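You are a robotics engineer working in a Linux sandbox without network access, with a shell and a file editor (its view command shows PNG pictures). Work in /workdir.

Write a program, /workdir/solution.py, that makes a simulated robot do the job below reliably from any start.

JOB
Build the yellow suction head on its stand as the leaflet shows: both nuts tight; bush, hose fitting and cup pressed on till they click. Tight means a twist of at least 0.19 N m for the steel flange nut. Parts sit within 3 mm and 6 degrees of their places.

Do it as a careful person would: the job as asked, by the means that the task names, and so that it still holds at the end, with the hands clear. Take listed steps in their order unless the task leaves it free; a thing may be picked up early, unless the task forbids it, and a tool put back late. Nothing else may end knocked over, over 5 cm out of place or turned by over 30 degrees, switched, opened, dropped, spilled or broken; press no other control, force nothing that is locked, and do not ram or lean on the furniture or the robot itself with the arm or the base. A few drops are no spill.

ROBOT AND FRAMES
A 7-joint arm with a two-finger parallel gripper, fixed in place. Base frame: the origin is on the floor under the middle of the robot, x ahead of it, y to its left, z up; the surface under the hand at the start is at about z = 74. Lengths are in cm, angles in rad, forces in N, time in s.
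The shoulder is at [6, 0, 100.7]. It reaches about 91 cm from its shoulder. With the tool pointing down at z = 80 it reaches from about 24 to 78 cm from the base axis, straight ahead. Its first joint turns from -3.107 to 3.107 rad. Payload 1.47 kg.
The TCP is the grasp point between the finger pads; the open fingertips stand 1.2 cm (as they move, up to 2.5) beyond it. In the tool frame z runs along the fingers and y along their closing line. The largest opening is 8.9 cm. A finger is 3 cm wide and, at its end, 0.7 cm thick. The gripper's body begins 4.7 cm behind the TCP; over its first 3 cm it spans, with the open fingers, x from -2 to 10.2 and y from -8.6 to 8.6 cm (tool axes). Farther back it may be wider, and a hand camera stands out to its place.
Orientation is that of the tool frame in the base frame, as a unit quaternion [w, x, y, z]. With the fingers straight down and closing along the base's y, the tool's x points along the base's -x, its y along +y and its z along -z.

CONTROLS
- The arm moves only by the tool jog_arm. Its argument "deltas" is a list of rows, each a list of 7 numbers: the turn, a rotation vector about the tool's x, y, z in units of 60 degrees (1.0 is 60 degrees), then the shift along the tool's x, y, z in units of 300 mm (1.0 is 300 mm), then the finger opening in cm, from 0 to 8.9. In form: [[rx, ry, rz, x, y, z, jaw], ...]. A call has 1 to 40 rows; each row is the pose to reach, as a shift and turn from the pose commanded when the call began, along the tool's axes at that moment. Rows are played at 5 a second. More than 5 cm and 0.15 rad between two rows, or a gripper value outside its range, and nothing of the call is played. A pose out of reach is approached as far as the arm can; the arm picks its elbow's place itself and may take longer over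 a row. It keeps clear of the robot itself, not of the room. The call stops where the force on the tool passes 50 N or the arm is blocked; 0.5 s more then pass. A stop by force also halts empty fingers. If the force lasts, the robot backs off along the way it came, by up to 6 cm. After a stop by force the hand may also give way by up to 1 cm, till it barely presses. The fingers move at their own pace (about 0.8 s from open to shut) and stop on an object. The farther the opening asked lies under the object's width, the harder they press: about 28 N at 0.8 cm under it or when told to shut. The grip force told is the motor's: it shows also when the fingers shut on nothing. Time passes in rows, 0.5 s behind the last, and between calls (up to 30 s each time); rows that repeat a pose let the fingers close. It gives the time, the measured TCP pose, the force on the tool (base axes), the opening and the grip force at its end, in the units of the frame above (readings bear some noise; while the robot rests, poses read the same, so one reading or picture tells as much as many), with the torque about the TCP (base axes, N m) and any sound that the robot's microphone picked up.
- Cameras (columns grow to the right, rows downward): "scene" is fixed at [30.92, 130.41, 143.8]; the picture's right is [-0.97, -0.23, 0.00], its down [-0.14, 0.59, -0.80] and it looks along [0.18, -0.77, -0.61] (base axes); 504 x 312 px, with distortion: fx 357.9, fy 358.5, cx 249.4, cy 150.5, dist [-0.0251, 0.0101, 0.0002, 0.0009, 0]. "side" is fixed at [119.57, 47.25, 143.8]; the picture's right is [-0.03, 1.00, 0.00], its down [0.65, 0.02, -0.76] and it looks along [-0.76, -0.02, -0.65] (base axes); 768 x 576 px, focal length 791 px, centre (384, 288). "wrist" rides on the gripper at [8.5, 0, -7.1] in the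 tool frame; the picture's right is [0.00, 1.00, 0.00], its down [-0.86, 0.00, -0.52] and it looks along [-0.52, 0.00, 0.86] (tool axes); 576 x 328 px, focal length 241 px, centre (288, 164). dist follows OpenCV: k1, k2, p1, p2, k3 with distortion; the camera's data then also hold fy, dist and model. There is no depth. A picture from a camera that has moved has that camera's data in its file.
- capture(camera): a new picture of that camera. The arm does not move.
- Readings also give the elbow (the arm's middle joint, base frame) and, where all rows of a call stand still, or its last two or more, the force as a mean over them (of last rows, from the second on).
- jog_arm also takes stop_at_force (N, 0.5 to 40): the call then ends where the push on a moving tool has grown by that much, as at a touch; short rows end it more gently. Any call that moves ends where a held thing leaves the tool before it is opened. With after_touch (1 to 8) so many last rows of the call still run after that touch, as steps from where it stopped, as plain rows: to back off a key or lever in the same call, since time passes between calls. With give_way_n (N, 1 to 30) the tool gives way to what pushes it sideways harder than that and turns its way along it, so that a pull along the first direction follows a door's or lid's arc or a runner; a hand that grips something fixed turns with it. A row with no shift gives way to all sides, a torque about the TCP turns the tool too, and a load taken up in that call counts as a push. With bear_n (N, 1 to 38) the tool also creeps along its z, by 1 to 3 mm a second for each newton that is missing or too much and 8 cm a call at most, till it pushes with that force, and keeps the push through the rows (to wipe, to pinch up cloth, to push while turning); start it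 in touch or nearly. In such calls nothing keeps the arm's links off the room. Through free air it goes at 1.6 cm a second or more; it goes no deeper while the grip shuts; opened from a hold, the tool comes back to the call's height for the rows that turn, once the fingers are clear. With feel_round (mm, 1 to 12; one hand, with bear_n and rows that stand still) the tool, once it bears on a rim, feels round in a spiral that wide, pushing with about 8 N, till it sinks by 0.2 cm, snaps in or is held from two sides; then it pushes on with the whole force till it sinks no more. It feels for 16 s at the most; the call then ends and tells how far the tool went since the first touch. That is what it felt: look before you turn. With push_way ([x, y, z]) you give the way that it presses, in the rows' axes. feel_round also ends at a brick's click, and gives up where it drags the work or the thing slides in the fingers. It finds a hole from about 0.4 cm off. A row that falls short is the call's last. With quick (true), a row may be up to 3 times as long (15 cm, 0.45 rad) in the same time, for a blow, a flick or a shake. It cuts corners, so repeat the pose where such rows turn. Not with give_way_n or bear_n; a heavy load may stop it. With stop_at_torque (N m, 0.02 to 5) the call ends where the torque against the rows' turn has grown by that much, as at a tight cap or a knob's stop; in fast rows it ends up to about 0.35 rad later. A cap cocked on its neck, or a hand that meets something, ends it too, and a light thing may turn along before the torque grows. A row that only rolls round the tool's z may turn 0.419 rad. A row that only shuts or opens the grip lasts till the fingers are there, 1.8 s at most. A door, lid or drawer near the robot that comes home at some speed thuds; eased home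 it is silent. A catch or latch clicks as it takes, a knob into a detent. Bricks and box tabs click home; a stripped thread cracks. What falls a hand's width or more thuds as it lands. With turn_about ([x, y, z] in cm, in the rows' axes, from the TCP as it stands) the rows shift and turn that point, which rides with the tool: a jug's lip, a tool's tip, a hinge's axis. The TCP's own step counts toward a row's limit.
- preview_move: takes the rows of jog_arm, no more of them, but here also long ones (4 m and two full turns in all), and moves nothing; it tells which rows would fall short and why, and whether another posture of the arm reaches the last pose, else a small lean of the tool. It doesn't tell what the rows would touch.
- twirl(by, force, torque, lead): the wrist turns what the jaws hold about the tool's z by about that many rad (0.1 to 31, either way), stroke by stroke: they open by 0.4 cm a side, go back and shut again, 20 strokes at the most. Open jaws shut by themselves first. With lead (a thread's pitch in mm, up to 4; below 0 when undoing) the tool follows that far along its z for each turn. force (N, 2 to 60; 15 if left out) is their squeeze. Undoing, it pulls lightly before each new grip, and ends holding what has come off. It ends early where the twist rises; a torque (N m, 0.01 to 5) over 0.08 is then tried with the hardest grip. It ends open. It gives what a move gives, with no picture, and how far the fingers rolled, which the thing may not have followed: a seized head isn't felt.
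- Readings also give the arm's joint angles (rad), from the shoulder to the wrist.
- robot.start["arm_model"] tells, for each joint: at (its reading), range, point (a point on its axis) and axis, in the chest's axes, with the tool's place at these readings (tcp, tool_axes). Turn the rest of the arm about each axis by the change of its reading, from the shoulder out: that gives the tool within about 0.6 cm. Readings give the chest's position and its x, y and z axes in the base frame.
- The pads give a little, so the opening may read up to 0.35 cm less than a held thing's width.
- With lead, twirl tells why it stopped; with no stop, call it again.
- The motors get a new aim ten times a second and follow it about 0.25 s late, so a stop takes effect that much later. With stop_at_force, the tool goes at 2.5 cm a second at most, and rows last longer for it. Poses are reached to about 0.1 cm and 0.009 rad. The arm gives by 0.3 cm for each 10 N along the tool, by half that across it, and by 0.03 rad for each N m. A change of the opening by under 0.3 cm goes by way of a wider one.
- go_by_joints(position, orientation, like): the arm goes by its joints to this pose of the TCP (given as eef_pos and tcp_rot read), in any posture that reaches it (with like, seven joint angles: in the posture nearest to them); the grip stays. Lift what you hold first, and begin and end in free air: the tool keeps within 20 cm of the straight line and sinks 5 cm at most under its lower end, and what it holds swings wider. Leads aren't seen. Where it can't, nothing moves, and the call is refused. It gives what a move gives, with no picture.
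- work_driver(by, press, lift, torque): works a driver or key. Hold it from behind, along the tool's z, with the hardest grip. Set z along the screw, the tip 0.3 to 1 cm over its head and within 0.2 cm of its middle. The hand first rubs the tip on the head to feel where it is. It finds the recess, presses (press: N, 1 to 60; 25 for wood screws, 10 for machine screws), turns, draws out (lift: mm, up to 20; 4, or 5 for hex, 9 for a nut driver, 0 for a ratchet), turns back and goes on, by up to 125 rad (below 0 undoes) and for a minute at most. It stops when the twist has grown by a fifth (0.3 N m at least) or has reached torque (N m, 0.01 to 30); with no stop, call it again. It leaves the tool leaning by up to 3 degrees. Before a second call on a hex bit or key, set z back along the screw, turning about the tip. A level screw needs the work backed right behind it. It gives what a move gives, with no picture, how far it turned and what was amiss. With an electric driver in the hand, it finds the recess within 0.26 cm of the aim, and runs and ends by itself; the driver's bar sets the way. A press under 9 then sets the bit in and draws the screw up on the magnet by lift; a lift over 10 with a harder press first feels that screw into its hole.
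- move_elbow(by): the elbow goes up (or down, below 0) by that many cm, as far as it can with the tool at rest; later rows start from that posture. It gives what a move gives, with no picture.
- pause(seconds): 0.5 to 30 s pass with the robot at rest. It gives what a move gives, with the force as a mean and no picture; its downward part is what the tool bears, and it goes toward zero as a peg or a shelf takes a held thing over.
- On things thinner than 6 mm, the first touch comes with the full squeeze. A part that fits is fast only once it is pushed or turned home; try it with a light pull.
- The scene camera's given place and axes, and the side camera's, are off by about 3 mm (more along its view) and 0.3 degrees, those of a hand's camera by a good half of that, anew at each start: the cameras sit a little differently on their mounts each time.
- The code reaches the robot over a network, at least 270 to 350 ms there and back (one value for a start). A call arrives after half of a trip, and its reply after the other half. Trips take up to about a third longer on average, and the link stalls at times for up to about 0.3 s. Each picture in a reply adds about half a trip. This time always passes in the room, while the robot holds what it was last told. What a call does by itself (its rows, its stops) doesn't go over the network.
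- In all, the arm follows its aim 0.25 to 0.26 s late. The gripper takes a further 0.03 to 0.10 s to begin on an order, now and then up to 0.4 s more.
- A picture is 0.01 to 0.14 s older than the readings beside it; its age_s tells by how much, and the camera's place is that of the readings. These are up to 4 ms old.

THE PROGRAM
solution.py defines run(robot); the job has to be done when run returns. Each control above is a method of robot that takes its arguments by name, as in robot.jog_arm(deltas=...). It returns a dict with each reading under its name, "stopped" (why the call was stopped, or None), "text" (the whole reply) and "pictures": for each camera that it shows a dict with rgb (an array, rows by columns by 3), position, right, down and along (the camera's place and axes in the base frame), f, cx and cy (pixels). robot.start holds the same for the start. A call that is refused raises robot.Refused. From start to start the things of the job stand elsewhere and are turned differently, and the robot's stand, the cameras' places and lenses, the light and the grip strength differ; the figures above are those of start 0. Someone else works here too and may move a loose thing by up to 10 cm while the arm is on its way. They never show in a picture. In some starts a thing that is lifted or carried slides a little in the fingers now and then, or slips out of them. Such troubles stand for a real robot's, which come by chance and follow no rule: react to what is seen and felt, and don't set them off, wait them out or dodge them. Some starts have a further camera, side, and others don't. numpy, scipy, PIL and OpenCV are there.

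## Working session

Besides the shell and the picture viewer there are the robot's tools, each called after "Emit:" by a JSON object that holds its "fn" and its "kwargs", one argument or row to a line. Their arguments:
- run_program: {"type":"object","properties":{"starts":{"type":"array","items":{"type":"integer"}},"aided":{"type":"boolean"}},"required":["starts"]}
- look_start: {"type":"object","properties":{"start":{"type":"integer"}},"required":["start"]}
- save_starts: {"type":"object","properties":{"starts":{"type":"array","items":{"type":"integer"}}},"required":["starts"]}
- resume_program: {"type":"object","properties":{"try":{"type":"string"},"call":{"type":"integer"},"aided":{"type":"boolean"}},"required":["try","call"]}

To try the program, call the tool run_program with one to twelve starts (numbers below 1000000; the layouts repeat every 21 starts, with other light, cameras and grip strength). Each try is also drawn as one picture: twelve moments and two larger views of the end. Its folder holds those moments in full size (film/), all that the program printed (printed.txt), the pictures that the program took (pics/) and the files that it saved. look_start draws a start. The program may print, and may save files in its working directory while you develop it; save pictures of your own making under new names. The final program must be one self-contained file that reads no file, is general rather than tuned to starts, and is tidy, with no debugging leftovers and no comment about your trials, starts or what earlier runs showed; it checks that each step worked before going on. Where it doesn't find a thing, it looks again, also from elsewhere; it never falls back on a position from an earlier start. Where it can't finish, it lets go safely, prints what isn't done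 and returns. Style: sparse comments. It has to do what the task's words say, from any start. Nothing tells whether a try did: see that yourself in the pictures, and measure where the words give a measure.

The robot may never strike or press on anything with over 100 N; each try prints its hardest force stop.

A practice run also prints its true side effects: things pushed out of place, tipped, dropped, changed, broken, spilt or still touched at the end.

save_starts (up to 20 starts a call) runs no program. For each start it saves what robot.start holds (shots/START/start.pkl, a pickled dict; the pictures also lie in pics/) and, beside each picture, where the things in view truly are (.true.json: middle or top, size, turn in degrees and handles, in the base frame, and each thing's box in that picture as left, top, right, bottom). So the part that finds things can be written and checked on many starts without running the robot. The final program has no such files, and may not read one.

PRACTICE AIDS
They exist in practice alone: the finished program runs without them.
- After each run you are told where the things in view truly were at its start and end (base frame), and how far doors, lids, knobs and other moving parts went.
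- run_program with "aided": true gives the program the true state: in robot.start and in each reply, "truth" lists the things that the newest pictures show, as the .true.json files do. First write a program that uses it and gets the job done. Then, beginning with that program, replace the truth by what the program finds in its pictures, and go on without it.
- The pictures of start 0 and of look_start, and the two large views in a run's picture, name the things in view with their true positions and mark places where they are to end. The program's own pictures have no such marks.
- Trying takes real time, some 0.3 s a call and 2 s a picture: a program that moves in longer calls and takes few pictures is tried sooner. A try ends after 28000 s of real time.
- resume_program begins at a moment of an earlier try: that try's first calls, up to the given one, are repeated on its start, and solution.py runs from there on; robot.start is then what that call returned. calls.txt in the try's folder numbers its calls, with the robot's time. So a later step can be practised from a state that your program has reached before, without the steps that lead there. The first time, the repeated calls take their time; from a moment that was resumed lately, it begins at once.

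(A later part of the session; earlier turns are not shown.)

```bash
cd /workdir && cat src/a_geom.py src/b_view.py
```

```text
"""Builds the yellow suction head on its stand. Lengths are in cm, forces in N."""
import re
from functools import cache
from itertools import product

import cv2
import numpy as np
from scipy.spatial.transform import Rotation

UP = np.array([0.0, 0.0, 1.0])


class Trouble(Exception):
    pass


def unit(v):
    v = np.asarray(v, float)
    return v / np.maximum(np.linalg.norm(v, axis=-1, keepdims=True), 1e-9)


def turn(vector):
    return Rotation.from_rotvec(vector).as_matrix()


def turn_of(matrix):
    return Rotation.from_matrix(matrix).as_rotvec()


def yawed(angle):
    c, s = np.cos(angle), np.sin(angle)
    return np.array([[c, -s, 0], [s, c, 0], [0, 0, 1.0]])


def wrap(angle, period=2 * np.pi):
    return (angle + period / 2) % period - period / 2


def heading(v):
    return np.arctan2(v[1], v[0])


def apart(a, b):
    return np.hypot(a[0] - b[0], a[1] - b[1])


def between(a, b):
    return np.arccos(np.clip(np.dot(a, b), -1, 1))


def tilted(yaw, tilt):
    """A frame whose z leans by tilt toward yaw."""
    return yawed(yaw) @ turn([0, tilt, 0])


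def swing(start, end):
    """The least turn that takes one direction to another."""
    return unit(np.cross(start, end)) * between(start, end)


def pointing(yaw, pitch=0.0):
    """Tool down, its camera toward yaw; a positive pitch lifts the camera."""
    return yawed(yaw) @ np.diag([1.0, -1.0, -1.0]) @ turn([0, pitch, 0])


def ring(radius, z=0.0, spacing=0.1):
    a = np.linspace(0, 2 * np.pi, max(12, int(2 * np.pi * radius / spacing)), endpoint=False)
    c, s = np.cos(a), np.sin(a)
    return np.c_[radius * c, radius * s, np.full(len(a), z)], np.c_[-s, c, 0 * a]


def segment(start, end, spacing=0.1):
    count = max(2, int(np.linalg.norm(end - start) / spacing))
    share = (np.arange(count)[:, None] + 0.5) / count
    return start + share * (end - start), np.tile(unit(end - start), (count, 1))


class Turned:
    """A round part, given by the (radius, z) outline of its half section."""
    spins = (0.0,)

    def __init__(self, section, spacing=0.1):
        self.section = np.array(section, float)
        self.spacing = spacing
        self.radius = self.section[:, 0].max()
        self.low, self.high = self.section[:, 1].min(), self.section[:, 1].max()
        cells = np.round((self.section - [0, self.low]) * 100).astype(np.int32) + [0, 5]
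        solid = cv2.fillPoly(np.zeros(cells.max(0)[::-1] + 6, np.uint8), [cells], 1)
        self.solid = cv2.erode(solid, np.ones((3, 3), np.uint8)) > 0
        self.skin = np.vstack([ring(r, z, 1.0)[0] for r, z in self.section])
        self.outlines = {}

    def contains(self, points):
        r = np.minimum(np.hypot(points[..., 0], points[..., 1]) * 100, self.solid.shape[1] - 1)
        z = np.clip((points[..., 2] - self.low) * 100 + 5.5, 0, self.solid.shape[0] - 1)
        return self.solid[z.astype(int), r.astype(int)]

    def outline_at(self, degrees):
        eye = tilted(0, np.radians(degrees))[:, 2]
        pieces = [ring(r, z, self.spacing) for r, z in self.section if r > 0]
        for (r0, z0), (r1, z1) in zip(self.section, self.section[1:]):
            if z1 - z0 < 0.15 or abs((r1 - r0) * eye[2]) >= (z1 - z0) * eye[0]:
                continue
            graze = np.arccos((r1 - r0) * eye[2] / ((z1 - z0) * eye[0]))
            pieces += [segment(yawed(a) @ [r0, 0, z0], yawed(a) @ [r1, 0, z1], self.spacing)
                       for a in (graze, -graze)]
        return self.unhidden(pieces, eye)

    def unhidden(self, pieces, eye):
        points, tangents = (np.vstack(x) for x in zip(*pieces))
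        rays = points[:, None] + np.arange(0.04, 2 * self.radius + 2, 0.04)[:, None] * eye
        seen = ~self.contains(rays).any(1)
        return points[seen], tangents[seen]

    def outline(self, eye):
        """The edge points and their tangents that show from eye, in the part's frame."""
        degrees = 3 * round(np.degrees(between(unit(eye), UP)) / 3)
        if degrees not in self.outlines:
            self.outlines[degrees] = self.outline_at(degrees)
        spin = yawed(heading(eye)).T
        return tuple(x @ spin for x in self.outlines[degrees])

    def drop(self, axis):
        """How far the lowest point lies under the origin."""
        return np.max(self.section[:, 0] * np.hypot(*axis[:2]) - self.section[:, 1] * axis[2])


class Hexed(Turned):
    """A round part whose widest stretch is a hexagon, its flats facing along x."""
    spins = np.radians([0, 15, 30, 45])

    def outline(self, eye):
        eye, pieces = unit(eye), []
        low, high = self.section[self.section[:, 0] == self.radius, 1]
        facing = [np.cos(k * np.pi / 3 - heading(eye)) > 0 for k in range(6)]
        corners = [yawed((k - 0.5) * np.pi / 3) @ [1.155 * self.radius, 0, 0] for k in range(7)]
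        for k in range(6):
            if facing[k] or facing[k - 1]:
                pieces.append(segment(corners[k] + low * UP, corners[k] + high * UP))
            pieces += [segment(corners[k] + z * UP, corners[k + 1] + z * UP)
                       for z, end in ((low, -1), (high, 1)) if facing[k] or end * eye[2] > 0]
        points, tangents = super().outline(eye)
        slim = np.hypot(points[:, 0], points[:, 1]) < self.radius - 0.05
        flats = self.unhidden(pieces, eye)
        return np.vstack([points[slim], flats[0]]), np.vstack([tangents[slim], flats[1]])


class Plate:
    """A flat part whose top is at z = 0: the hull of some circles, with holes."""
    spins = (0.0,)

    def __init__(self, circles, thickness, holes=(), spacing=0.25):
        self.spacing, self.thickness = spacing, thickness
        cloud = np.vstack([ring(r, 0, 0.02)[0][:, :2] + (x, y) for x, y, r in circles])
        hull = cloud[cv2.convexHull(cloud.astype(np.float32), returnPoints=False)[:, 0]]
        hull = np.vstack([hull, hull[:1]])
        way = np.r_[0, np.cumsum(np.linalg.norm(np.diff(hull, axis=0), axis=1))]
        at = np.arange(0, way[-1], spacing)
        self.rim = np.c_[np.interp(at, way, hull[:, 0]), np.interp(at, way, hull[:, 1]), 0 * at]
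        self.along = unit(np.roll(self.rim, -1, 0) - np.roll(self.rim, 1, 0))
        self.skin = self.rim[::4] - thickness * UP
        self.holes = [(ring(r)[0] + (x, y, 0), ring(r)[1]) for x, y, r in holes]

    def outline(self, eye):
        facing = np.sum((eye - self.rim) * np.cross(self.along, UP), axis=1) > 0
        pieces = [(self.rim - np.outer(facing * self.thickness, UP), self.along), *self.holes]
        return tuple(np.vstack(x) for x in zip(*pieces))


def oblong(x0, x1, y0, y1, radius):
    return [(x, y, radius) for x in (x0 + radius, x1 - radius) for y in (y0 + radius, y1 - radius)]


def fingertip(opening):
    """How far the fingertips stand beyond the TCP."""
    return np.sqrt(5.47 ** 2 - (opening / 2 - 0.9) ** 2) - 2.94


def finger_boxes(opening):
    y, z = opening / 2, fingertip(opening)
    one = [((-1.5, 1.5), (y, y + 0.7), (z - 3.8, z)),
           ((-1.0, 1.0), (y + 0.4, y + 1.35), (z - 4.0, z - 0.6)),
           ((-1.5, 1.5), (y - 0.1, y + 2.0), (z - 5.4, z - 3.7)),
           ((-1.5, 1.5), (y + 0.5, y + 3.3), (z - 7.0, z - 4.9)),
           ((-0.7, 0.7), (y + 2.0, y + 4.6), (z - 8.5, z - 5.8))]
    return one + [(xs, (-ys[1], -ys[0]), zs) for xs, ys, zs in one]


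def box_points(box, spacing):
    axes = [np.linspace(a, b, int((b - a) / spacing) + 2) for a, b in box]
    return np.stack(np.meshgrid(*axes), -1).reshape(-1, 3)


LENS_AT = np.array([8.5, 0.0, -7.1])
LENS_AXES = np.array([[0, 1, 0], [-0.8558, 0, -0.5174], [-0.5174, 0, 0.8558]]).T


class View:
    """A picture of the hand camera. mount corrects the camera's place and turn."""

    def __init__(self, picture, opening, mount, white=None):
        self.given = (np.array(picture["position"], float),
                      np.array([picture[k] for k in ("right", "down", "along")], float).T)
        self.f = picture["f"]
        self.middle = np.array([picture["cx"], picture["cy"]]) - 0.5
        self.remount(mount)
        self.rgb = np.asarray(picture["rgb"], np.float32)
        self.free = np.ones(self.rgb.shape[:2], np.uint8)
        for box in finger_boxes(opening):
            seen = (box_points(box, 9) - LENS_AT) @ LENS_AXES
            corners = np.round(self.middle + self.f * seen[:, :2] / seen[:, 2:]).astype(np.int32)
            cv2.fillConvexPoly(self.free, cv2.convexHull(corners), 0)
        self.free = cv2.erode(self.free, np.ones((11, 11), np.uint8), borderValue=0)
        pixels = self.rgb[self.free > 0][::7]
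        level = np.percentile(pixels.mean(1), 75)
        bright = pixels[pixels.mean(1) >= level]
        palest = np.median(bright[bright[:, 2] >= np.median(bright[:, 2])], axis=0)
        self.white = np.maximum(palest, 60) if white is None else white
        smooth = cv2.GaussianBlur(self.rgb * (200 / max(level, 60)), (0, 0), 0.6)
        self.gx = cv2.Scharr(smooth, -1, 1, 0, scale=1 / 32)
        self.gy = cv2.Scharr(smooth, -1, 0, 1, scale=1 / 32)
        xx, yy, xy = (self.gx ** 2).mean(2), (self.gy ** 2).mean(2), (self.gx * self.gy).mean(2)
        norm = self.free / (xx + yy + 0.4 * cv2.GaussianBlur(xx + yy, (0, 0), 1.5) + 4.0 ** 2)
        self.edges = np.dstack([(xx - yy) * norm, 2 * xy * norm]).astype(np.float32)

    def remount(self, mount):
        place, axes = self.given
        self.eye, self.axes = place + axes @ mount[:3], axes @ turn(mount[3:6])

    def project(self, points):
        seen = (points - self.eye) @ self.axes
        return self.middle + self.f * seen[..., :2] / np.maximum(seen[..., 2:], 0.5)

    def read(self, image, pixels):
        pixels = np.asarray(pixels, np.float32)
        flat = pixels.reshape(-1, pixels.shape[-2] if pixels.ndim > 1 else 1, 2)
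        values = cv2.remap(image, flat, None, cv2.INTER_LINEAR)
        return values.reshape(pixels.shape[:-1] + image.shape[2:])

    def shows(self, points):
        return self.read(self.free, self.project(points)) > 0

    def trace(self, shape, axes, origin):
        """A shape's outline: its own points, their pixels, normals and lengths in pixels."""
        points, tangents = shape.outline(np.linalg.solve(axes, self.eye - origin))
        pixels = self.project(points @ axes.T + origin)
        step = self.project((points + 0.01 * tangents) @ axes.T + origin) - pixels
        return points, pixels, unit(step[:, ::-1] * [1, -1]), 10 * np.hypot(*step.T)

    def nearest_edges(self, pixels, normals, reach):
        """Along each normal: the offset of the best edge, its weight and its bright side."""
        steps = np.arange(-reach - 0.5, reach + 0.6, 0.5)
        probes = pixels[:, None] + steps[:, None] * normals[:, None]
        gx, gy = self.read(self.gx, probes), self.read(self.gy, probes)
        nx, ny = normals.T[:, :, None, None]
        across, along = gx * nx + gy * ny, gx * ny - gy * nx
        size = np.sqrt((across ** 2).mean(2))
        peak = (size[:, 1:-1] >= size[:, :-2]) & (size[:, 1:-1] > size[:, 2:])
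        merit = peak * np.sqrt(size[:, 1:-1]) * np.exp(-0.7 * (steps[1:-1] / reach) ** 2)
        rows, best = np.arange(len(pixels)), merit.argmax(1) + 1
        a, b, c = (size[rows, best + k] for k in (-1, 0, 1))
        offset = steps[best] + np.clip(0.25 * (a - c) / np.minimum(a - 2 * b + c, -1e-6), -0.5, 0.5)
        weight = b ** 2 / (b ** 2 + 4 * (along[rows, best] ** 2).mean(1) + 8.0 ** 2)
        weight *= peak.any(1) * self.read(self.free, pixels)
        return offset, weight, np.sign(across[rows, best].sum(1))


def doubled(normals):
    nx, ny = normals.T
    return np.c_[nx * nx - ny * ny, 2 * nx * ny]


def support(views, bodies):
    """The share of the bodies' outlines that lies on edges in the pictures."""
    found = total = 1e-6
    for view in views:
        for body in bodies:
            _, pixels, normals, lengths = view.trace(*body)
            found += lengths @ np.sum(view.read(view.edges, pixels) * doubled(normals), axis=1)
            total += lengths @ view.read(view.free, pixels)
    return found / total


def refine(views, build, start, spread, reaches=(3, 2, 1.5, 1.5), remount=False):
    """Moves the bodies of build(x) onto the edges; with remount, x ends with the camera's mount."""
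    x, spread = np.array(start, float), np.array(spread, float)
    for reach in reaches:
        terms = []
        for view in views:
            if remount:
                view.remount(x[-6:])
            for index, body in enumerate(build(x)):
                points, pixels, normals, _ = view.trace(*body)
                offset, weight, bright = view.nearest_edges(pixels, normals, reach)
                good = weight > 0.1
                terms.append((view, index, points[good], normals[good],
                              (np.sum(pixels * normals, axis=1) + offset)[good],
                              weight[good], bright[good]))
        weights = np.concatenate([t[5] for t in terms])
        bright = np.concatenate([t[6] for t in terms])

        def misfit(values):
            bodies = build(values)
            if remount:
                for each in views:
                    each.remount(values[-6:])
            return np.concatenate([
                np.sum(v.project(p @ bodies[i][1].T + bodies[i][2]) * n, axis=1) - aim
                for v, i, p, n, aim, _, _ in terms])

        errors = misfit(x)
        # The last column is the bloom that shifts every edge toward its dark side.
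        slopes = np.column_stack([(misfit(x + d) - errors) * 100 for d in np.diag(spread / 100)]
                                 + [0.3 * bright])
        prior = np.r_[(x - start) / spread, 0]
        step = np.zeros(len(prior))
        for _ in range(6):
            w = weights / (1 + ((errors + slopes @ step) / (0.3 * reach)) ** 2) ** 2
            step = -np.linalg.solve(slopes.T @ (slopes * w[:, None]) + np.eye(len(step)),
                                    slopes.T @ (w * errors) + prior)
        x = x + step[:-1] * spread
    if remount:
        for view in views:
            view.remount(x[-6:])
    return x
```

```bash
cd /workdir && cat src/c_find.py
```

```text
def stepped(bore, *steps):
    z = -sum(height for _, height in steps) / 2
    section = [(bore, z)]
    for radius, height in steps:
        section += [(radius, z), (radius, z + height)]
        z += height
    return section + [(bore, z)]


class Kind:
    """A part: its shape, the tilts at which it rests, and the stretch of its axis that is gripped.

    same: the turns about its axis that leave it the same. across: those at which it can be gripped.
    """

    def __init__(self, name, shape, width, grip, rests=(0,), colour="grey", same=range(0, 360, 15),
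                 across=(0,)):
        self.name, self.shape, self.width, self.grip, self.colour = name, shape, width, grip, colour
        self.rests, self.same, self.across = np.radians(rests), np.radians(same), np.radians(across)
        self.flat = isinstance(shape, Plate)


# The stand's frame: origin on the board under the flange's middle, x the way the head points.
STUDS = ((0.0, -2.5), (0.0, 2.5))
FITTING_HOLE, BUSH_HOLE = (6.8, 0.0), (11.5, 0.0)
TABLE, BASE_TOP, FLANGE_TOP, DISC_TOP, ARM_TOP, STUD_TOP = -0.8, 1.2, 5.0, 5.8, 6.8, 7.8
HOLDERS = ((18.8, 1.8, 1.2, 2.2), (24.8, 1.8, 1.1, 1.2))

DISC = Kind("flange disc", Plate([(0, 0, 3.39)], 0.78, [(*xy, 0.32) for xy in STUDS], 0.15),
            6.8, (-0.8, 0), same=(0, 180), across=range(0, 360, 15))
ARM = Kind("suction arm", Plate([(0, 0, 3.7), (*BUSH_HOLE, 1.6)], 0.95, [(*xy, 0.32) for xy in STUDS]
                                + [(*FITTING_HOLE, 0.41), (*BUSH_HOLE, 0.71)]),
           7.4, (-1.0, 0), same=(0,), across=(0, -8, 8, 172, 180, 188))
NUT = Kind("flange nut", Turned(stepped(0.3, (0.75, 0.5), (1.17, 0.9))),
           2.35, (-0.2, 0.7), (0, 52, 90, 180))
FITTING = Kind("hose fitting", Turned(stepped(0, (0.39, 0.9), (0.8, 1.6), (0.69, 0.4))[:-1]
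                                      + [(0.3, 1.45), (0.3, 0.3), (0, 0.3)]),
               1.6, (-0.55, 1.05), (0, 90, 180), "blue")
BUSH = Kind("guide bush", Turned(stepped(0.42, (0.68, 0.9), (1.1, 1.1))),
            2.25, (-0.1, 1.0), (0, 65, 90, 180), "brass")
STEM = Kind("cup stem", Hexed(stepped(0, (0.39, 2.1), (0.78, 1.4), (0.28, 0.75))),
            1.72, (0, 1.4), (0, 79, 90))
CUP = Kind("suction cup", Turned([(0.3, -1.1), (0.78, -1.1), (0.78, -0.2), (1.08, 0.05), (0.7, 0.3),
                                  (1.24, 1.08), (0.3, 0.2)]), 2.5, (0.4, 1.4), (0, 78, 180))

BASE = Plate(oblong(-4.97, 13.97, -4.77, 4.77, 0.1), 1.1)
BOARD = Plate(oblong(-16.2, 27.8, -12.2, 7.8, 1.4), 0.7, spacing=0.8)
FLANGE = Turned(stepped(0, (3.57, 0.9)), 0.15)
STUD = Turned(stepped(0, (0.3, 2.8)))
STAND = ([(BASE, (0, 0, 1.15)), (FLANGE, (0, 0, 4.5)), (BOARD, (0, 0, -0.05))]
         + [(STUD, (*xy, 6.4)) for xy in STUDS]
         + [(Turned(stepped(0.45, (r, h))), (x, y, h / 2)) for x, y, r, h in HOLDERS])
WORK_AREA = (-19.0, 40.0, -13.4, 22.0)


def block(x0, x1, y0, y1, top, foot=-9.0):
    return [(x0 + x1) / 2, (y0 + y1) / 2, (x1 - x0) / 2, (y1 - y0) / 2, 0, foot, top]


def post(x, y, radius, top, foot=-9.0):
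    return [x, y, 0, 0, radius, foot, top]


SURFACES = [block(-80, 90, -13.6, 90, TABLE), block(-16.2, 27.8, -12.2, 7.8, 0),
            block(29.3, 75, -12.2, 7.8, 0), block(-5, 14, -4.8, 4.8, BASE_TOP),
            post(0, 0, 3.6, FLANGE_TOP, 4.0)]
RAILS = [block(-13.4, -11, 1.6, 2.4, 0.8), block(-14.2, -10.2, -8.4, -7.6, 0.8)]
LEAFLET = [block(-60, -18, -11.5 + 0.575 * (top - 0.6), 11, top) for top in np.arange(0, 23, 2.0)]
NEIGHBOURS = [block(-14, 14, 19.3, 70, 6.6), block(-30, 40, 36, 90, 14), block(13, 23, 18.4, 30, 0.9),
              block(31, 37.5, -12, 7, 1.6), block(37.5, 75, -12, 7, 5)]
OBSTACLES = ([post(0, 0, 2.5, 4.0)] + [post(*xy, 0.3, STUD_TOP, 4.0) for xy in STUDS]
             + [post(*holder) for holder in HOLDERS] + RAILS + LEAFLET + NEIGHBOURS)


def distances(solids, points):
    """From each point to each solid; below zero inside."""
    x, y, half_x, half_y, radius, foot, top = np.array(solids, np.float32).T
    points = np.asarray(points, np.float32)
    dx, dy = abs(points[..., :1] - x) - half_x, abs(points[..., 1:2] - y) - half_y
    flat = np.sqrt(np.maximum(dx, 0) ** 2 + np.maximum(dy, 0) ** 2)
    flat += np.minimum(np.maximum(dx, dy), 0) - radius
    tall = np.maximum(foot - points[..., 2:], points[..., 2:] - top)
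    outside = np.sqrt(np.maximum(flat, 0) ** 2 + np.maximum(tall, 0) ** 2)
    return outside + np.minimum(np.maximum(flat, tall), 0)


def distance_to(solids, points):
    return distances(solids, points).min(-1)


class Part:
    """Where a thing is, and how well the pictures bear that out."""

    def __init__(self, kind, axes, origin, merit=0.0):
        self.kind, self.axes, self.origin, self.merit = kind, axes, np.array(origin, float), merit
        self.shape, self.axis = kind.shape, axes[:, 2]
        self.tilt = between(self.axis, UP)
        self.body = self.shape, self.axes, self.origin


class Bench:
    """The stand's frame and all that stands around it."""

    def __init__(self, yaw, origin):
        self.yaw, self.axes, self.origin = yaw, yawed(yaw), np.array(origin, float)
        self.parts = []

    def world(self, *local):
        return self.origin + self.axes @ local

    def local(self, points):
        return (points - self.origin) @ self.axes

    def shifted(self, x):
        return Bench(self.yaw + x[3], self.origin + x[:3])

    def bodies(self):
        return [(shape, self.axes, self.world(*at)) for shape, at in STAND]

    def posts_of(self, part):
        at, axes = self.local(part.origin), self.axes.T @ part.axes
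        if part.kind is DISC:
            return [post(*at[:2], 3.4, at[2], at[2] - 0.8)]
        if part.kind is ARM:
            return [post(*(at + axes[:, 0] * 11.5 * s)[:2], 3.7 - 2.1 * s, at[2], at[2] - 1.0)
                    for s in np.linspace(0, 1, 9)]
        shape = part.shape
        low, high = at[2] - shape.drop(part.axis), at[2] + shape.drop(-part.axis)
        return [post(*(at + axes[:, 2] * z)[:2], shape.radius, high, low)
                for z in (0.6 * shape.low, 0.6 * shape.high)]

    def surfaces(self):
        return SURFACES + [p for part in self.parts if part.kind.flat for p in self.posts_of(part)]

    def solids(self, but=()):
        return SURFACES + OBSTACLES + [p for part in self.parts if part not in but
                                       for p in self.posts_of(part)]

    def gap_under(self, part):
        skin = self.local(part.shape.skin @ part.axes.T + part.origin)
        return float(distance_to(self.surfaces() + RAILS, skin).min())

    def plausible(self, part):
        """Near 1 for a part that rests on something, less for one that floats or is sunk in."""
        at = self.local(part.origin)
        if part.kind in (STEM, FITTING) and any(apart(at, holder) < 0.5 for holder in HOLDERS):
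            return 1.0
        off = max(abs(self.gap_under(part)) - 0.15, 0)
        return (1 if part.tilt < 0.25 else 0.93) / (1 + (off / 0.4) ** 2)

    def grounded(self, part):
        """The part at the height of what it rests on, if that is about where it shows."""
        gap = self.gap_under(part)
        return Part(part.kind, part.axes, part.origin - (abs(gap) < 0.22) * gap * UP, part.merit)

    def near(self, point, within=2.0):
        return [part for part in self.parts if np.linalg.norm(part.origin - point) < within]

    def in_sight(self, eye, point, but=()):
        ray = point + np.arange(1.5, 16, 0.7)[:, None] * unit(eye - point)
        solids = [s for s in self.solids(but) if s[4] != 0.3]
        return distance_to(solids, self.local(ray)).min() > 0.45

    def seeing(self, views, point, but=(), most=6):
        around = point + np.array([[0.6, 0.6, 0], [-0.6, 0.6, 0], [0.6, -0.6, 0], [-0.6, -0.6, 0]])
        good = [v for v in views if v.shows(around).all() and self.in_sight(v.eye, point, but)]
        return sorted(good, key=lambda v: np.linalg.norm(v.eye - point))[:most]


def plan_grid(x0, x1, y0, y1, z, step):
    x, y = np.meshgrid(np.arange(x0, x1, step), np.arange(y0, y1, step))
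    return np.dstack([x, y, np.full(x.shape, z)])


def level_bodies(bodies, x):
    """The bodies, shifted by x[:3] and turned by x[3] about the first one's origin."""
    spin, pivot = yawed(x[3]), bodies[0][2]
    return [(shape, spin @ axes, pivot + x[:3] + spin @ (origin - pivot))
            for shape, axes, origin in bodies]


def find_stand(view, board_z):
    """Looks for the stand's dark base with the round flange on it."""
    step = 0.25
    grid = plan_grid(view.eye[0] - 50, view.eye[0] + 50, view.eye[1] - 50, view.eye[1] + 50,
                     board_z + 1, step)
    grey = np.log(view.read(view.rgb, view.project(grid)).mean(2) + 25)
    grey = np.where(view.shows(grid), grey, np.median(grey[view.shows(grid)])).astype(np.float32)
    patch = plan_grid(-13, 13.1, -13, 13.1, 0, step)
    guesses = []
    for yaw in np.radians(np.arange(0, 180, 4)):
        x, y = abs(patch @ yawed(yaw)).transpose(2, 0, 1)[:2]
        inner = (x < 9.5) & (y < 4.8)
        outer = (x < 11) & (y < 6.3) & ~inner
        inner &= (x > 8) | (y > 3.3)
        contrast = cv2.filter2D(grey, -1, (outer / outer.sum() - inner / inner.sum()).astype(np.float32))
        for _ in range(3):
            _, best, _, cell = cv2.minMaxLoc(contrast)
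            guesses.append((best, yaw, grid[cell[1], cell[0]]))
            cv2.circle(contrast, cell, 25, 0, -1)
    tried, found = [], []
    for _, yaw, middle in sorted(guesses, key=lambda g: -g[0]):
        if len(tried) < 6 and all(apart(middle, other) > 5 for other in tried):
            tried.append(middle)
            for way in (yaw, yaw + np.pi):
                guess = Bench(way, middle - yawed(way) @ [4.5, 0, 1])
                bench = guess.shifted(refine([view], lambda x: guess.shifted(x).bodies()[:3], np.zeros(4),
                                             [1, 1, 0.5, 0.05], (6, 4, 3, 2, 1.5)))
                stand, board = support([view], bench.bodies()[:2]), support([view], bench.bodies()[2:3])
                found.append((min(stand, board + 0.1), bench))
    merit, bench = max(found, key=lambda f: f[0])
    return bench if merit > 0.33 and view.shows(bench.world(4.5, 0, 1)) else None


def calibrate(views, bench, mount):
    """Fits the stand, the flat parts and the camera's mount to all pictures at once."""
    groups = [bench.bodies()] + [[part.body] for part in bench.parts]

    def build(x):
        return [body for k, group in enumerate(groups) for body in level_bodies(group, x[4 * k:])]

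    spread = [0.4, 0.4, 0.4, 0.02] * len(groups) + [0.2, 0.2, 0.4, 0.004, 0.004, 0.004]
    reaches = (3, 2, 1.5, 1.5) if bench.parts else (6, 5, 4, 3, 3, 2, 1.5)
    x = refine(views, build, np.r_[np.zeros(4 * len(groups)), mount], spread, reaches, True)
    fitted = bench.shifted(x)
    fitted.parts = [Part(part.kind, *body[1:], part.merit)
                    for part, body in zip(bench.parts, build(x)[len(STAND):])]
    return fitted, x[-6:]


def fit_plate(views, part, reaches=(4, 3, 2, 1.5, 1.5), rise=0.1, lean=0.004):
    def build(x):
        return [(part.shape, part.axes @ turn(x[3:]), part.origin + x[:3])]

    body = build(refine(views, build, np.zeros(6), [0.5, 0.5, rise, lean, lean, 0.15], reaches))[0]
    return Part(part.kind, *body[1:], support(views, [body]))


def sweep(view, body, shifts, blur=1.2):
    """The edge support of a body at each of many shifts, and its outline's length."""
    if not hasattr(view, "soft"):
        view.soft = cv2.GaussianBlur(view.edges, (0, 0), blur)
    _, pixels, normals, lengths = view.trace(*body)
    moved = view.project(body[2] + shifts) - view.project(body[2])
    values = view.read(view.soft, pixels + moved[:, None]).reshape(len(shifts), -1)
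    return values @ (doubled(normals) * lengths[:, None]).ravel(), lengths.sum()


def find_plate(views, bench, kind):
    """Searches the work area for the disc or the arm, lying flat."""
    step, found, plate = 0.25, [], kind.shape
    heights = (1.8, 1.0, 0.2) if kind is ARM else (0.8, 0.0, 1.8)
    yaws = np.radians(np.arange(0, 360, 3)) if kind is ARM else [0.0]
    for height in heights:
        grid = plan_grid(WORK_AREA[0], WORK_AREA[1], WORK_AREA[2], WORK_AREA[3], height, step)
        points = grid @ bench.axes.T + bench.origin
        shown = np.array([v.shows(points) for v in views])
        plans = sum(v.read(v.rgb, v.project(points)) * s[..., None] for v, s in zip(views, shown))
        plan = cv2.GaussianBlur((plans / np.maximum(shown.sum(0), 1)[..., None]).astype(np.float32), (0, 0), 0.8)
        gx, gy = (cv2.Scharr(plan, -1, *d, scale=1 / 32) for d in ((1, 0), (0, 1)))
        xx, yy, xy = (gx ** 2).mean(2), (gy ** 2).mean(2), (gx * gy).mean(2)
        edges = np.dstack([xx - yy, 2 * xy]) / (xx + yy + 5.0 ** 2)[..., None]
        guesses = []
        for yaw in yaws:
            cells = np.round(plate.rim @ yawed(yaw).T / step).astype(int)
            half = abs(cells).max()
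            mask = np.zeros((2 * half + 1, 2 * half + 1, 2), np.float32)
            mask[cells[:, 1] + half, cells[:, 0] + half] = -doubled((plate.along @ yawed(yaw).T)[:, :2])
            score = sum(cv2.filter2D(edges[..., k], -1, mask[..., k], borderType=0) for k in (0, 1))
            score[np.hypot(grid[..., 0], grid[..., 1]) < 6] = 0
            _, best, _, cell = cv2.minMaxLoc(score)
            guesses.append((best, yaw, points[cell[1], cell[0]]))
        _, yaw, at = max(guesses, key=lambda g: g[0])
        near = bench.seeing(views, at, bench.parts)
        if not near:
            continue
        part = fit_plate(near, Part(kind, yawed(bench.yaw + yaw), at), rise=0.3)
        if part.merit < 0.55:
            leans = [turn(lean * way) for way in np.eye(3)[:2] for lean in (-0.2, -0.1, 0.1, 0.2)]
            part = max([part] + [fit_plate(near, Part(kind, part.axes @ lean, part.origin), rise=0.4, lean=0.05)
                                 for lean in leans], key=lambda p: p.merit)
        if kind is DISC:
            turns = [Part(DISC, part.axes @ yawed(a), part.origin) for a in np.radians(np.arange(0, 180, 3))]
            part = fit_plate(near, max(turns, key=lambda p: support(near, [p.body])), (2, 1.5, 1.5))
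        found.append(part)
    best = max(found, key=lambda p: p.merit, default=None)
    return best if best and best.merit > 0.4 else None


def colours_at(views, part):
    """The shares of brass, blue, dark and overexposed pixels on a part."""
    low, high = min(part.kind.grip[0], 0), part.shape.high if part.kind is FITTING else part.kind.grip[1]
    high = min(high, part.shape.high)
    cloud = np.vstack([ring(0.6 * part.shape.radius, z, 0.3)[0] for z in np.linspace(low, high, 5)])
    samples = [[1, 1, 1, 0]]
    for view in views:
        at = view.project(cloud @ part.axes.T + part.origin)
        pixels = view.read(view.rgb, at)[view.read(view.free, at) > 0]
        samples.append(np.c_[pixels / view.white, pixels[:, :2].min(1) > 240])
    red, _, blue, glare = np.vstack(samples).T
    return (np.mean((blue < 0.33 * red) & (red > 0.25)), np.mean(blue > 1.5 * red + 0.08),
            np.mean(np.maximum(red, blue) < 0.33), np.mean(glare))


def rate(views, part):
    """How well the pictures bear a small part out."""
    brass, blue, dark, glare = colours_at(views, part)
    fits = {"brass": brass > 0.25 - 0.22 * glare, "blue": blue > 0.04 or (dark > 0.5 and part.tilt > 1),
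            "grey": brass < 0.3 and blue < 0.08}[part.kind.colour]
    length = np.mean([v.trace(*part.body)[3].sum() * np.linalg.norm(v.eye - part.origin) / v.f
                      for v in views])
    return support(views, [part.body]) * (length / 15) ** 0.3 * (1 if fits else 0.4)


def fit_part(views, part, reaches=(3, 2, 1.5, 1.5), rise=0.15, lean=0.1):
    def build(x):
        return [(part.shape, part.axes @ turn(x[3:]), part.origin + x[:3])]

    spin = 0.1 if part.kind is STEM else 0.001
    body = build(refine(views, build, np.zeros(6), [0.3, 0.3, rise, lean, lean, spin], reaches))[0]
    fitted = Part(part.kind, *body[1:])
    fitted.merit = rate(views, fitted)
    return fitted


def at_rest(part):
    """The part at the resting tilt that it is nearest to, if it is near one."""
    rest = min(part.kind.rests, key=lambda tilt: abs(tilt - part.tilt))
    if abs(rest - part.tilt) > (0.04 if part.kind.flat else 0.15 if np.sin(rest) < 0.1 else 0.07):
        return part
    level = turn(unit(swing(UP, part.axis)) * (rest - part.tilt))
    return Part(part.kind, level @ part.axes, part.origin, part.merit)


def fit_again(views, part):
    if part.kind.flat:
        return at_rest(fit_plate(views, part, (3, 2, 1.5, 1.5), lean=0.03))
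    part = at_rest(fit_part(views, part))
    return at_rest(fit_part(views, part, (2, 1.5), lean=0.005))


def fit_held(view, part, tool):
    """Follows a part that may have slid or swung between the pads.

    A small part's shift along the line of sight doesn't show. What shows is taken for a slide
    downward if it is much, and for a level shift if it is little.
    """
    kind, closing = part.kind, tool[:, 1]
    pivot = part.origin + np.mean(kind.grip) * part.axis
    across = unit(np.cross(closing, pivot - view.eye))
    sight = np.cross(closing, across)

    def build(x, spin):
        lean = turn(closing * x[2] + np.cross(closing, part.axis) * x[3])
        origin = pivot + lean @ (part.origin - pivot) + x[0] * across + x[1] * sight
        return [(part.shape, lean @ part.axes @ yawed(spin + x[4]), origin)]

    spread = [0.1, 0.15, 0.05, 0.01, 0.02] if kind.flat else [0.1, 1e-3, 0.05, 0.05 if kind is CUP else 1e-3, 1e-3]
    tips = np.array([0, -1, 1, -2, 2]) * (0.06 if kind.flat else 0.15)
    fits = [(refine([view], lambda x: build(x, spin), [far, 0, tip, 0, 0], spread, (5, 3, 2, 1.5, 1.5)), spin)
            for far in (0, -0.25, 0.25, -0.55, 0.55) for tip in tips for spin in part.shape.spins[::2]]
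    x, spin = max(fits, key=lambda f: support([view], build(*f)) - abs(f[0]) @ [0.1, 0.1, 0.3, 0, 0])
    merit = support([view], build(x, spin))
    if not kind.flat:
        x[1] = x[0] * sight[2] * across[2] / (across[2] ** 2 + 0.05 if abs(x[0]) > 0.14 else -sight[2] ** 2 - 0.05)
    return Part(kind, *build(x, 0)[0][1:], merit)


def follow(views, bench):
    """The stand is loose and may have been nudged."""
    def build(x):
        return bench.shifted(x).bodies()[:2]

    fits = [refine(views, build, [x, y, 0, 0], [0.15, 0.15, 0.002, 0.02], (4, 3, 2, 1.5, 1.5))
            for x in (0, -0.35, 0.35) for y in (0, -0.35, 0.35)]
    best = max(fits, key=lambda x: support(views, build(x)) - 0.05 * np.linalg.norm(x))
    return best * (np.linalg.norm(best * [1, 1, 0, 8]) > 0.12)


def recognise(views, bench, spot, kinds, span=1.2):
    """The best pose of each kind of part resting near a spot, best first."""
    at, surfaces = bench.local(spot), bench.surfaces()
    blocking = surfaces + OBSTACLES
    feet = np.vstack([plan_grid(at[0] - span, at[0] + span, at[1] - span, at[1] + span, top, 0.15)
                      .reshape(-1, 3) for top in sorted({round(s[6], 2) for s in surfaces})])
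    feet = feet[(distance_to(surfaces, feet - 0.1 * UP) < 0.2) & (distance_to(blocking, feet + 0.6 * UP) > 0.3)]
    shifts = feet @ bench.axes.T + bench.origin - spot
    found = []
    for kind in kinds:
        guesses = [(9.0, Part(kind, yawed(spin), bench.world(x, y, h - kind.grip[0])))
                   for x, y, _, h in HOLDERS for spin in kind.shape.spins[::2]
                   if kind in (STEM, FITTING) and apart(at, (x, y)) < 2 * span]
        for tilt in kind.rests if len(feet) else ():
            scores = []
            yaws = np.radians(np.arange(0, 360, 8 if kind is STEM else 15))
            for yaw in yaws if np.sin(tilt) > 0.1 else kind.shape.spins:
                axes = tilted(yaw, tilt)
                origin = spot + shifts.mean(0) + kind.shape.drop(axes[:, 2]) * UP
                sums = [sweep(v, (kind.shape, axes, origin), shifts - shifts.mean(0)) for v in views]
                score = sum(s for s, _ in sums) / sum(n for _, n in sums)
                scores.append((score.max(), Part(kind, axes, origin + shifts[score.argmax()] - shifts.mean(0))))
            guesses += sorted(scores, key=lambda g: -g[0])[:2]
        guesses = [g for _, g in sorted(guesses, key=lambda g: -g[0])[:4]]
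        if guesses:
            fitted = [fit_part(views, g, (4, 3, 2, 1.5, 1.5)) for g in guesses]
            for part in fitted:
                part.merit *= bench.plausible(part)
            found.append(max(fitted, key=lambda p: p.merit))
    return sorted(found, key=lambda p: -p.merit)


def likely_spots(views, bench, most=36):
    """Places where the pictures agree on edges that run all ways."""
    step, maps, grids = 0.25, [], []
    for height in (0.0, 0.8, 1.8, ARM_TOP + 0.7):
        grid = plan_grid(*WORK_AREA[:2], WORK_AREA[2] - 0.5, WORK_AREA[3], height, step)
        points = grid @ bench.axes.T + bench.origin
        total, count = 0, 0
        for view in views:
            if not hasattr(view, "corners"):
                size = np.linalg.norm(view.edges, axis=2)
                blur = [cv2.GaussianBlur(x, (0, 0), 6) for x in (size ** 2, view.edges * size[..., None])]
                view.corners = blur[0] - np.linalg.norm(blur[1], axis=2)
            weight = view.shows(points) / np.linalg.norm(points - view.eye, axis=2) ** 4
            total = total + weight * np.sqrt(np.maximum(view.read(view.corners, view.project(points)), 0))
            count = count + weight
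        borne = height < FLANGE_TOP or distance_to(bench.surfaces(), grid) < 1.0
        maps.append(borne * total / (count + 3e-7))
        grids.append(points)
    score, level = np.max(maps, axis=0).astype(np.float32), np.argmax(maps, axis=0)
    spots = []
    while len(spots) < most:
        _, best, _, cell = cv2.minMaxLoc(score)
        if best < 0.16:
            break
        spots.append(grids[level[cell[1], cell[0]]][cell[1], cell[0]])
        cv2.circle(score, cell, 8, 0, -1)
    return spots


def possible_parts(views, bench, kinds):
    """All that might be a small part, the likeliest first."""
    options, spots = [], likely_spots(views, bench)
    if any(part.kind is ARM and bench.local(part.origin)[2] > FLANGE_TOP for part in bench.parts):
        spots += [bench.world(x, y, BASE_TOP + 0.5) for x in (4, 6.2, 8.4, 10.6, 12.8) for y in (-2.2, 0, 2.2)]
    for spot in spots:
        near = bench.seeing(views, spot + 0.5 * UP, most=4)
        if len(near) >= 2:
            options += recognise(near, bench, spot, kinds)
    return sorted((p for p in options if p.merit > 0.17), key=lambda p: -p.merit)


def choose_parts(options, wanted, known):
    """One place for each wanted kind, as far as the options go."""
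    wanted, chosen = list(wanted), []
    for part in options:
        if part.kind in wanted and all(np.linalg.norm(part.origin - other.origin) > 1.9
                                       for other in chosen + known):
            wanted.remove(part.kind)
            chosen.append(part)
    return chosen
```

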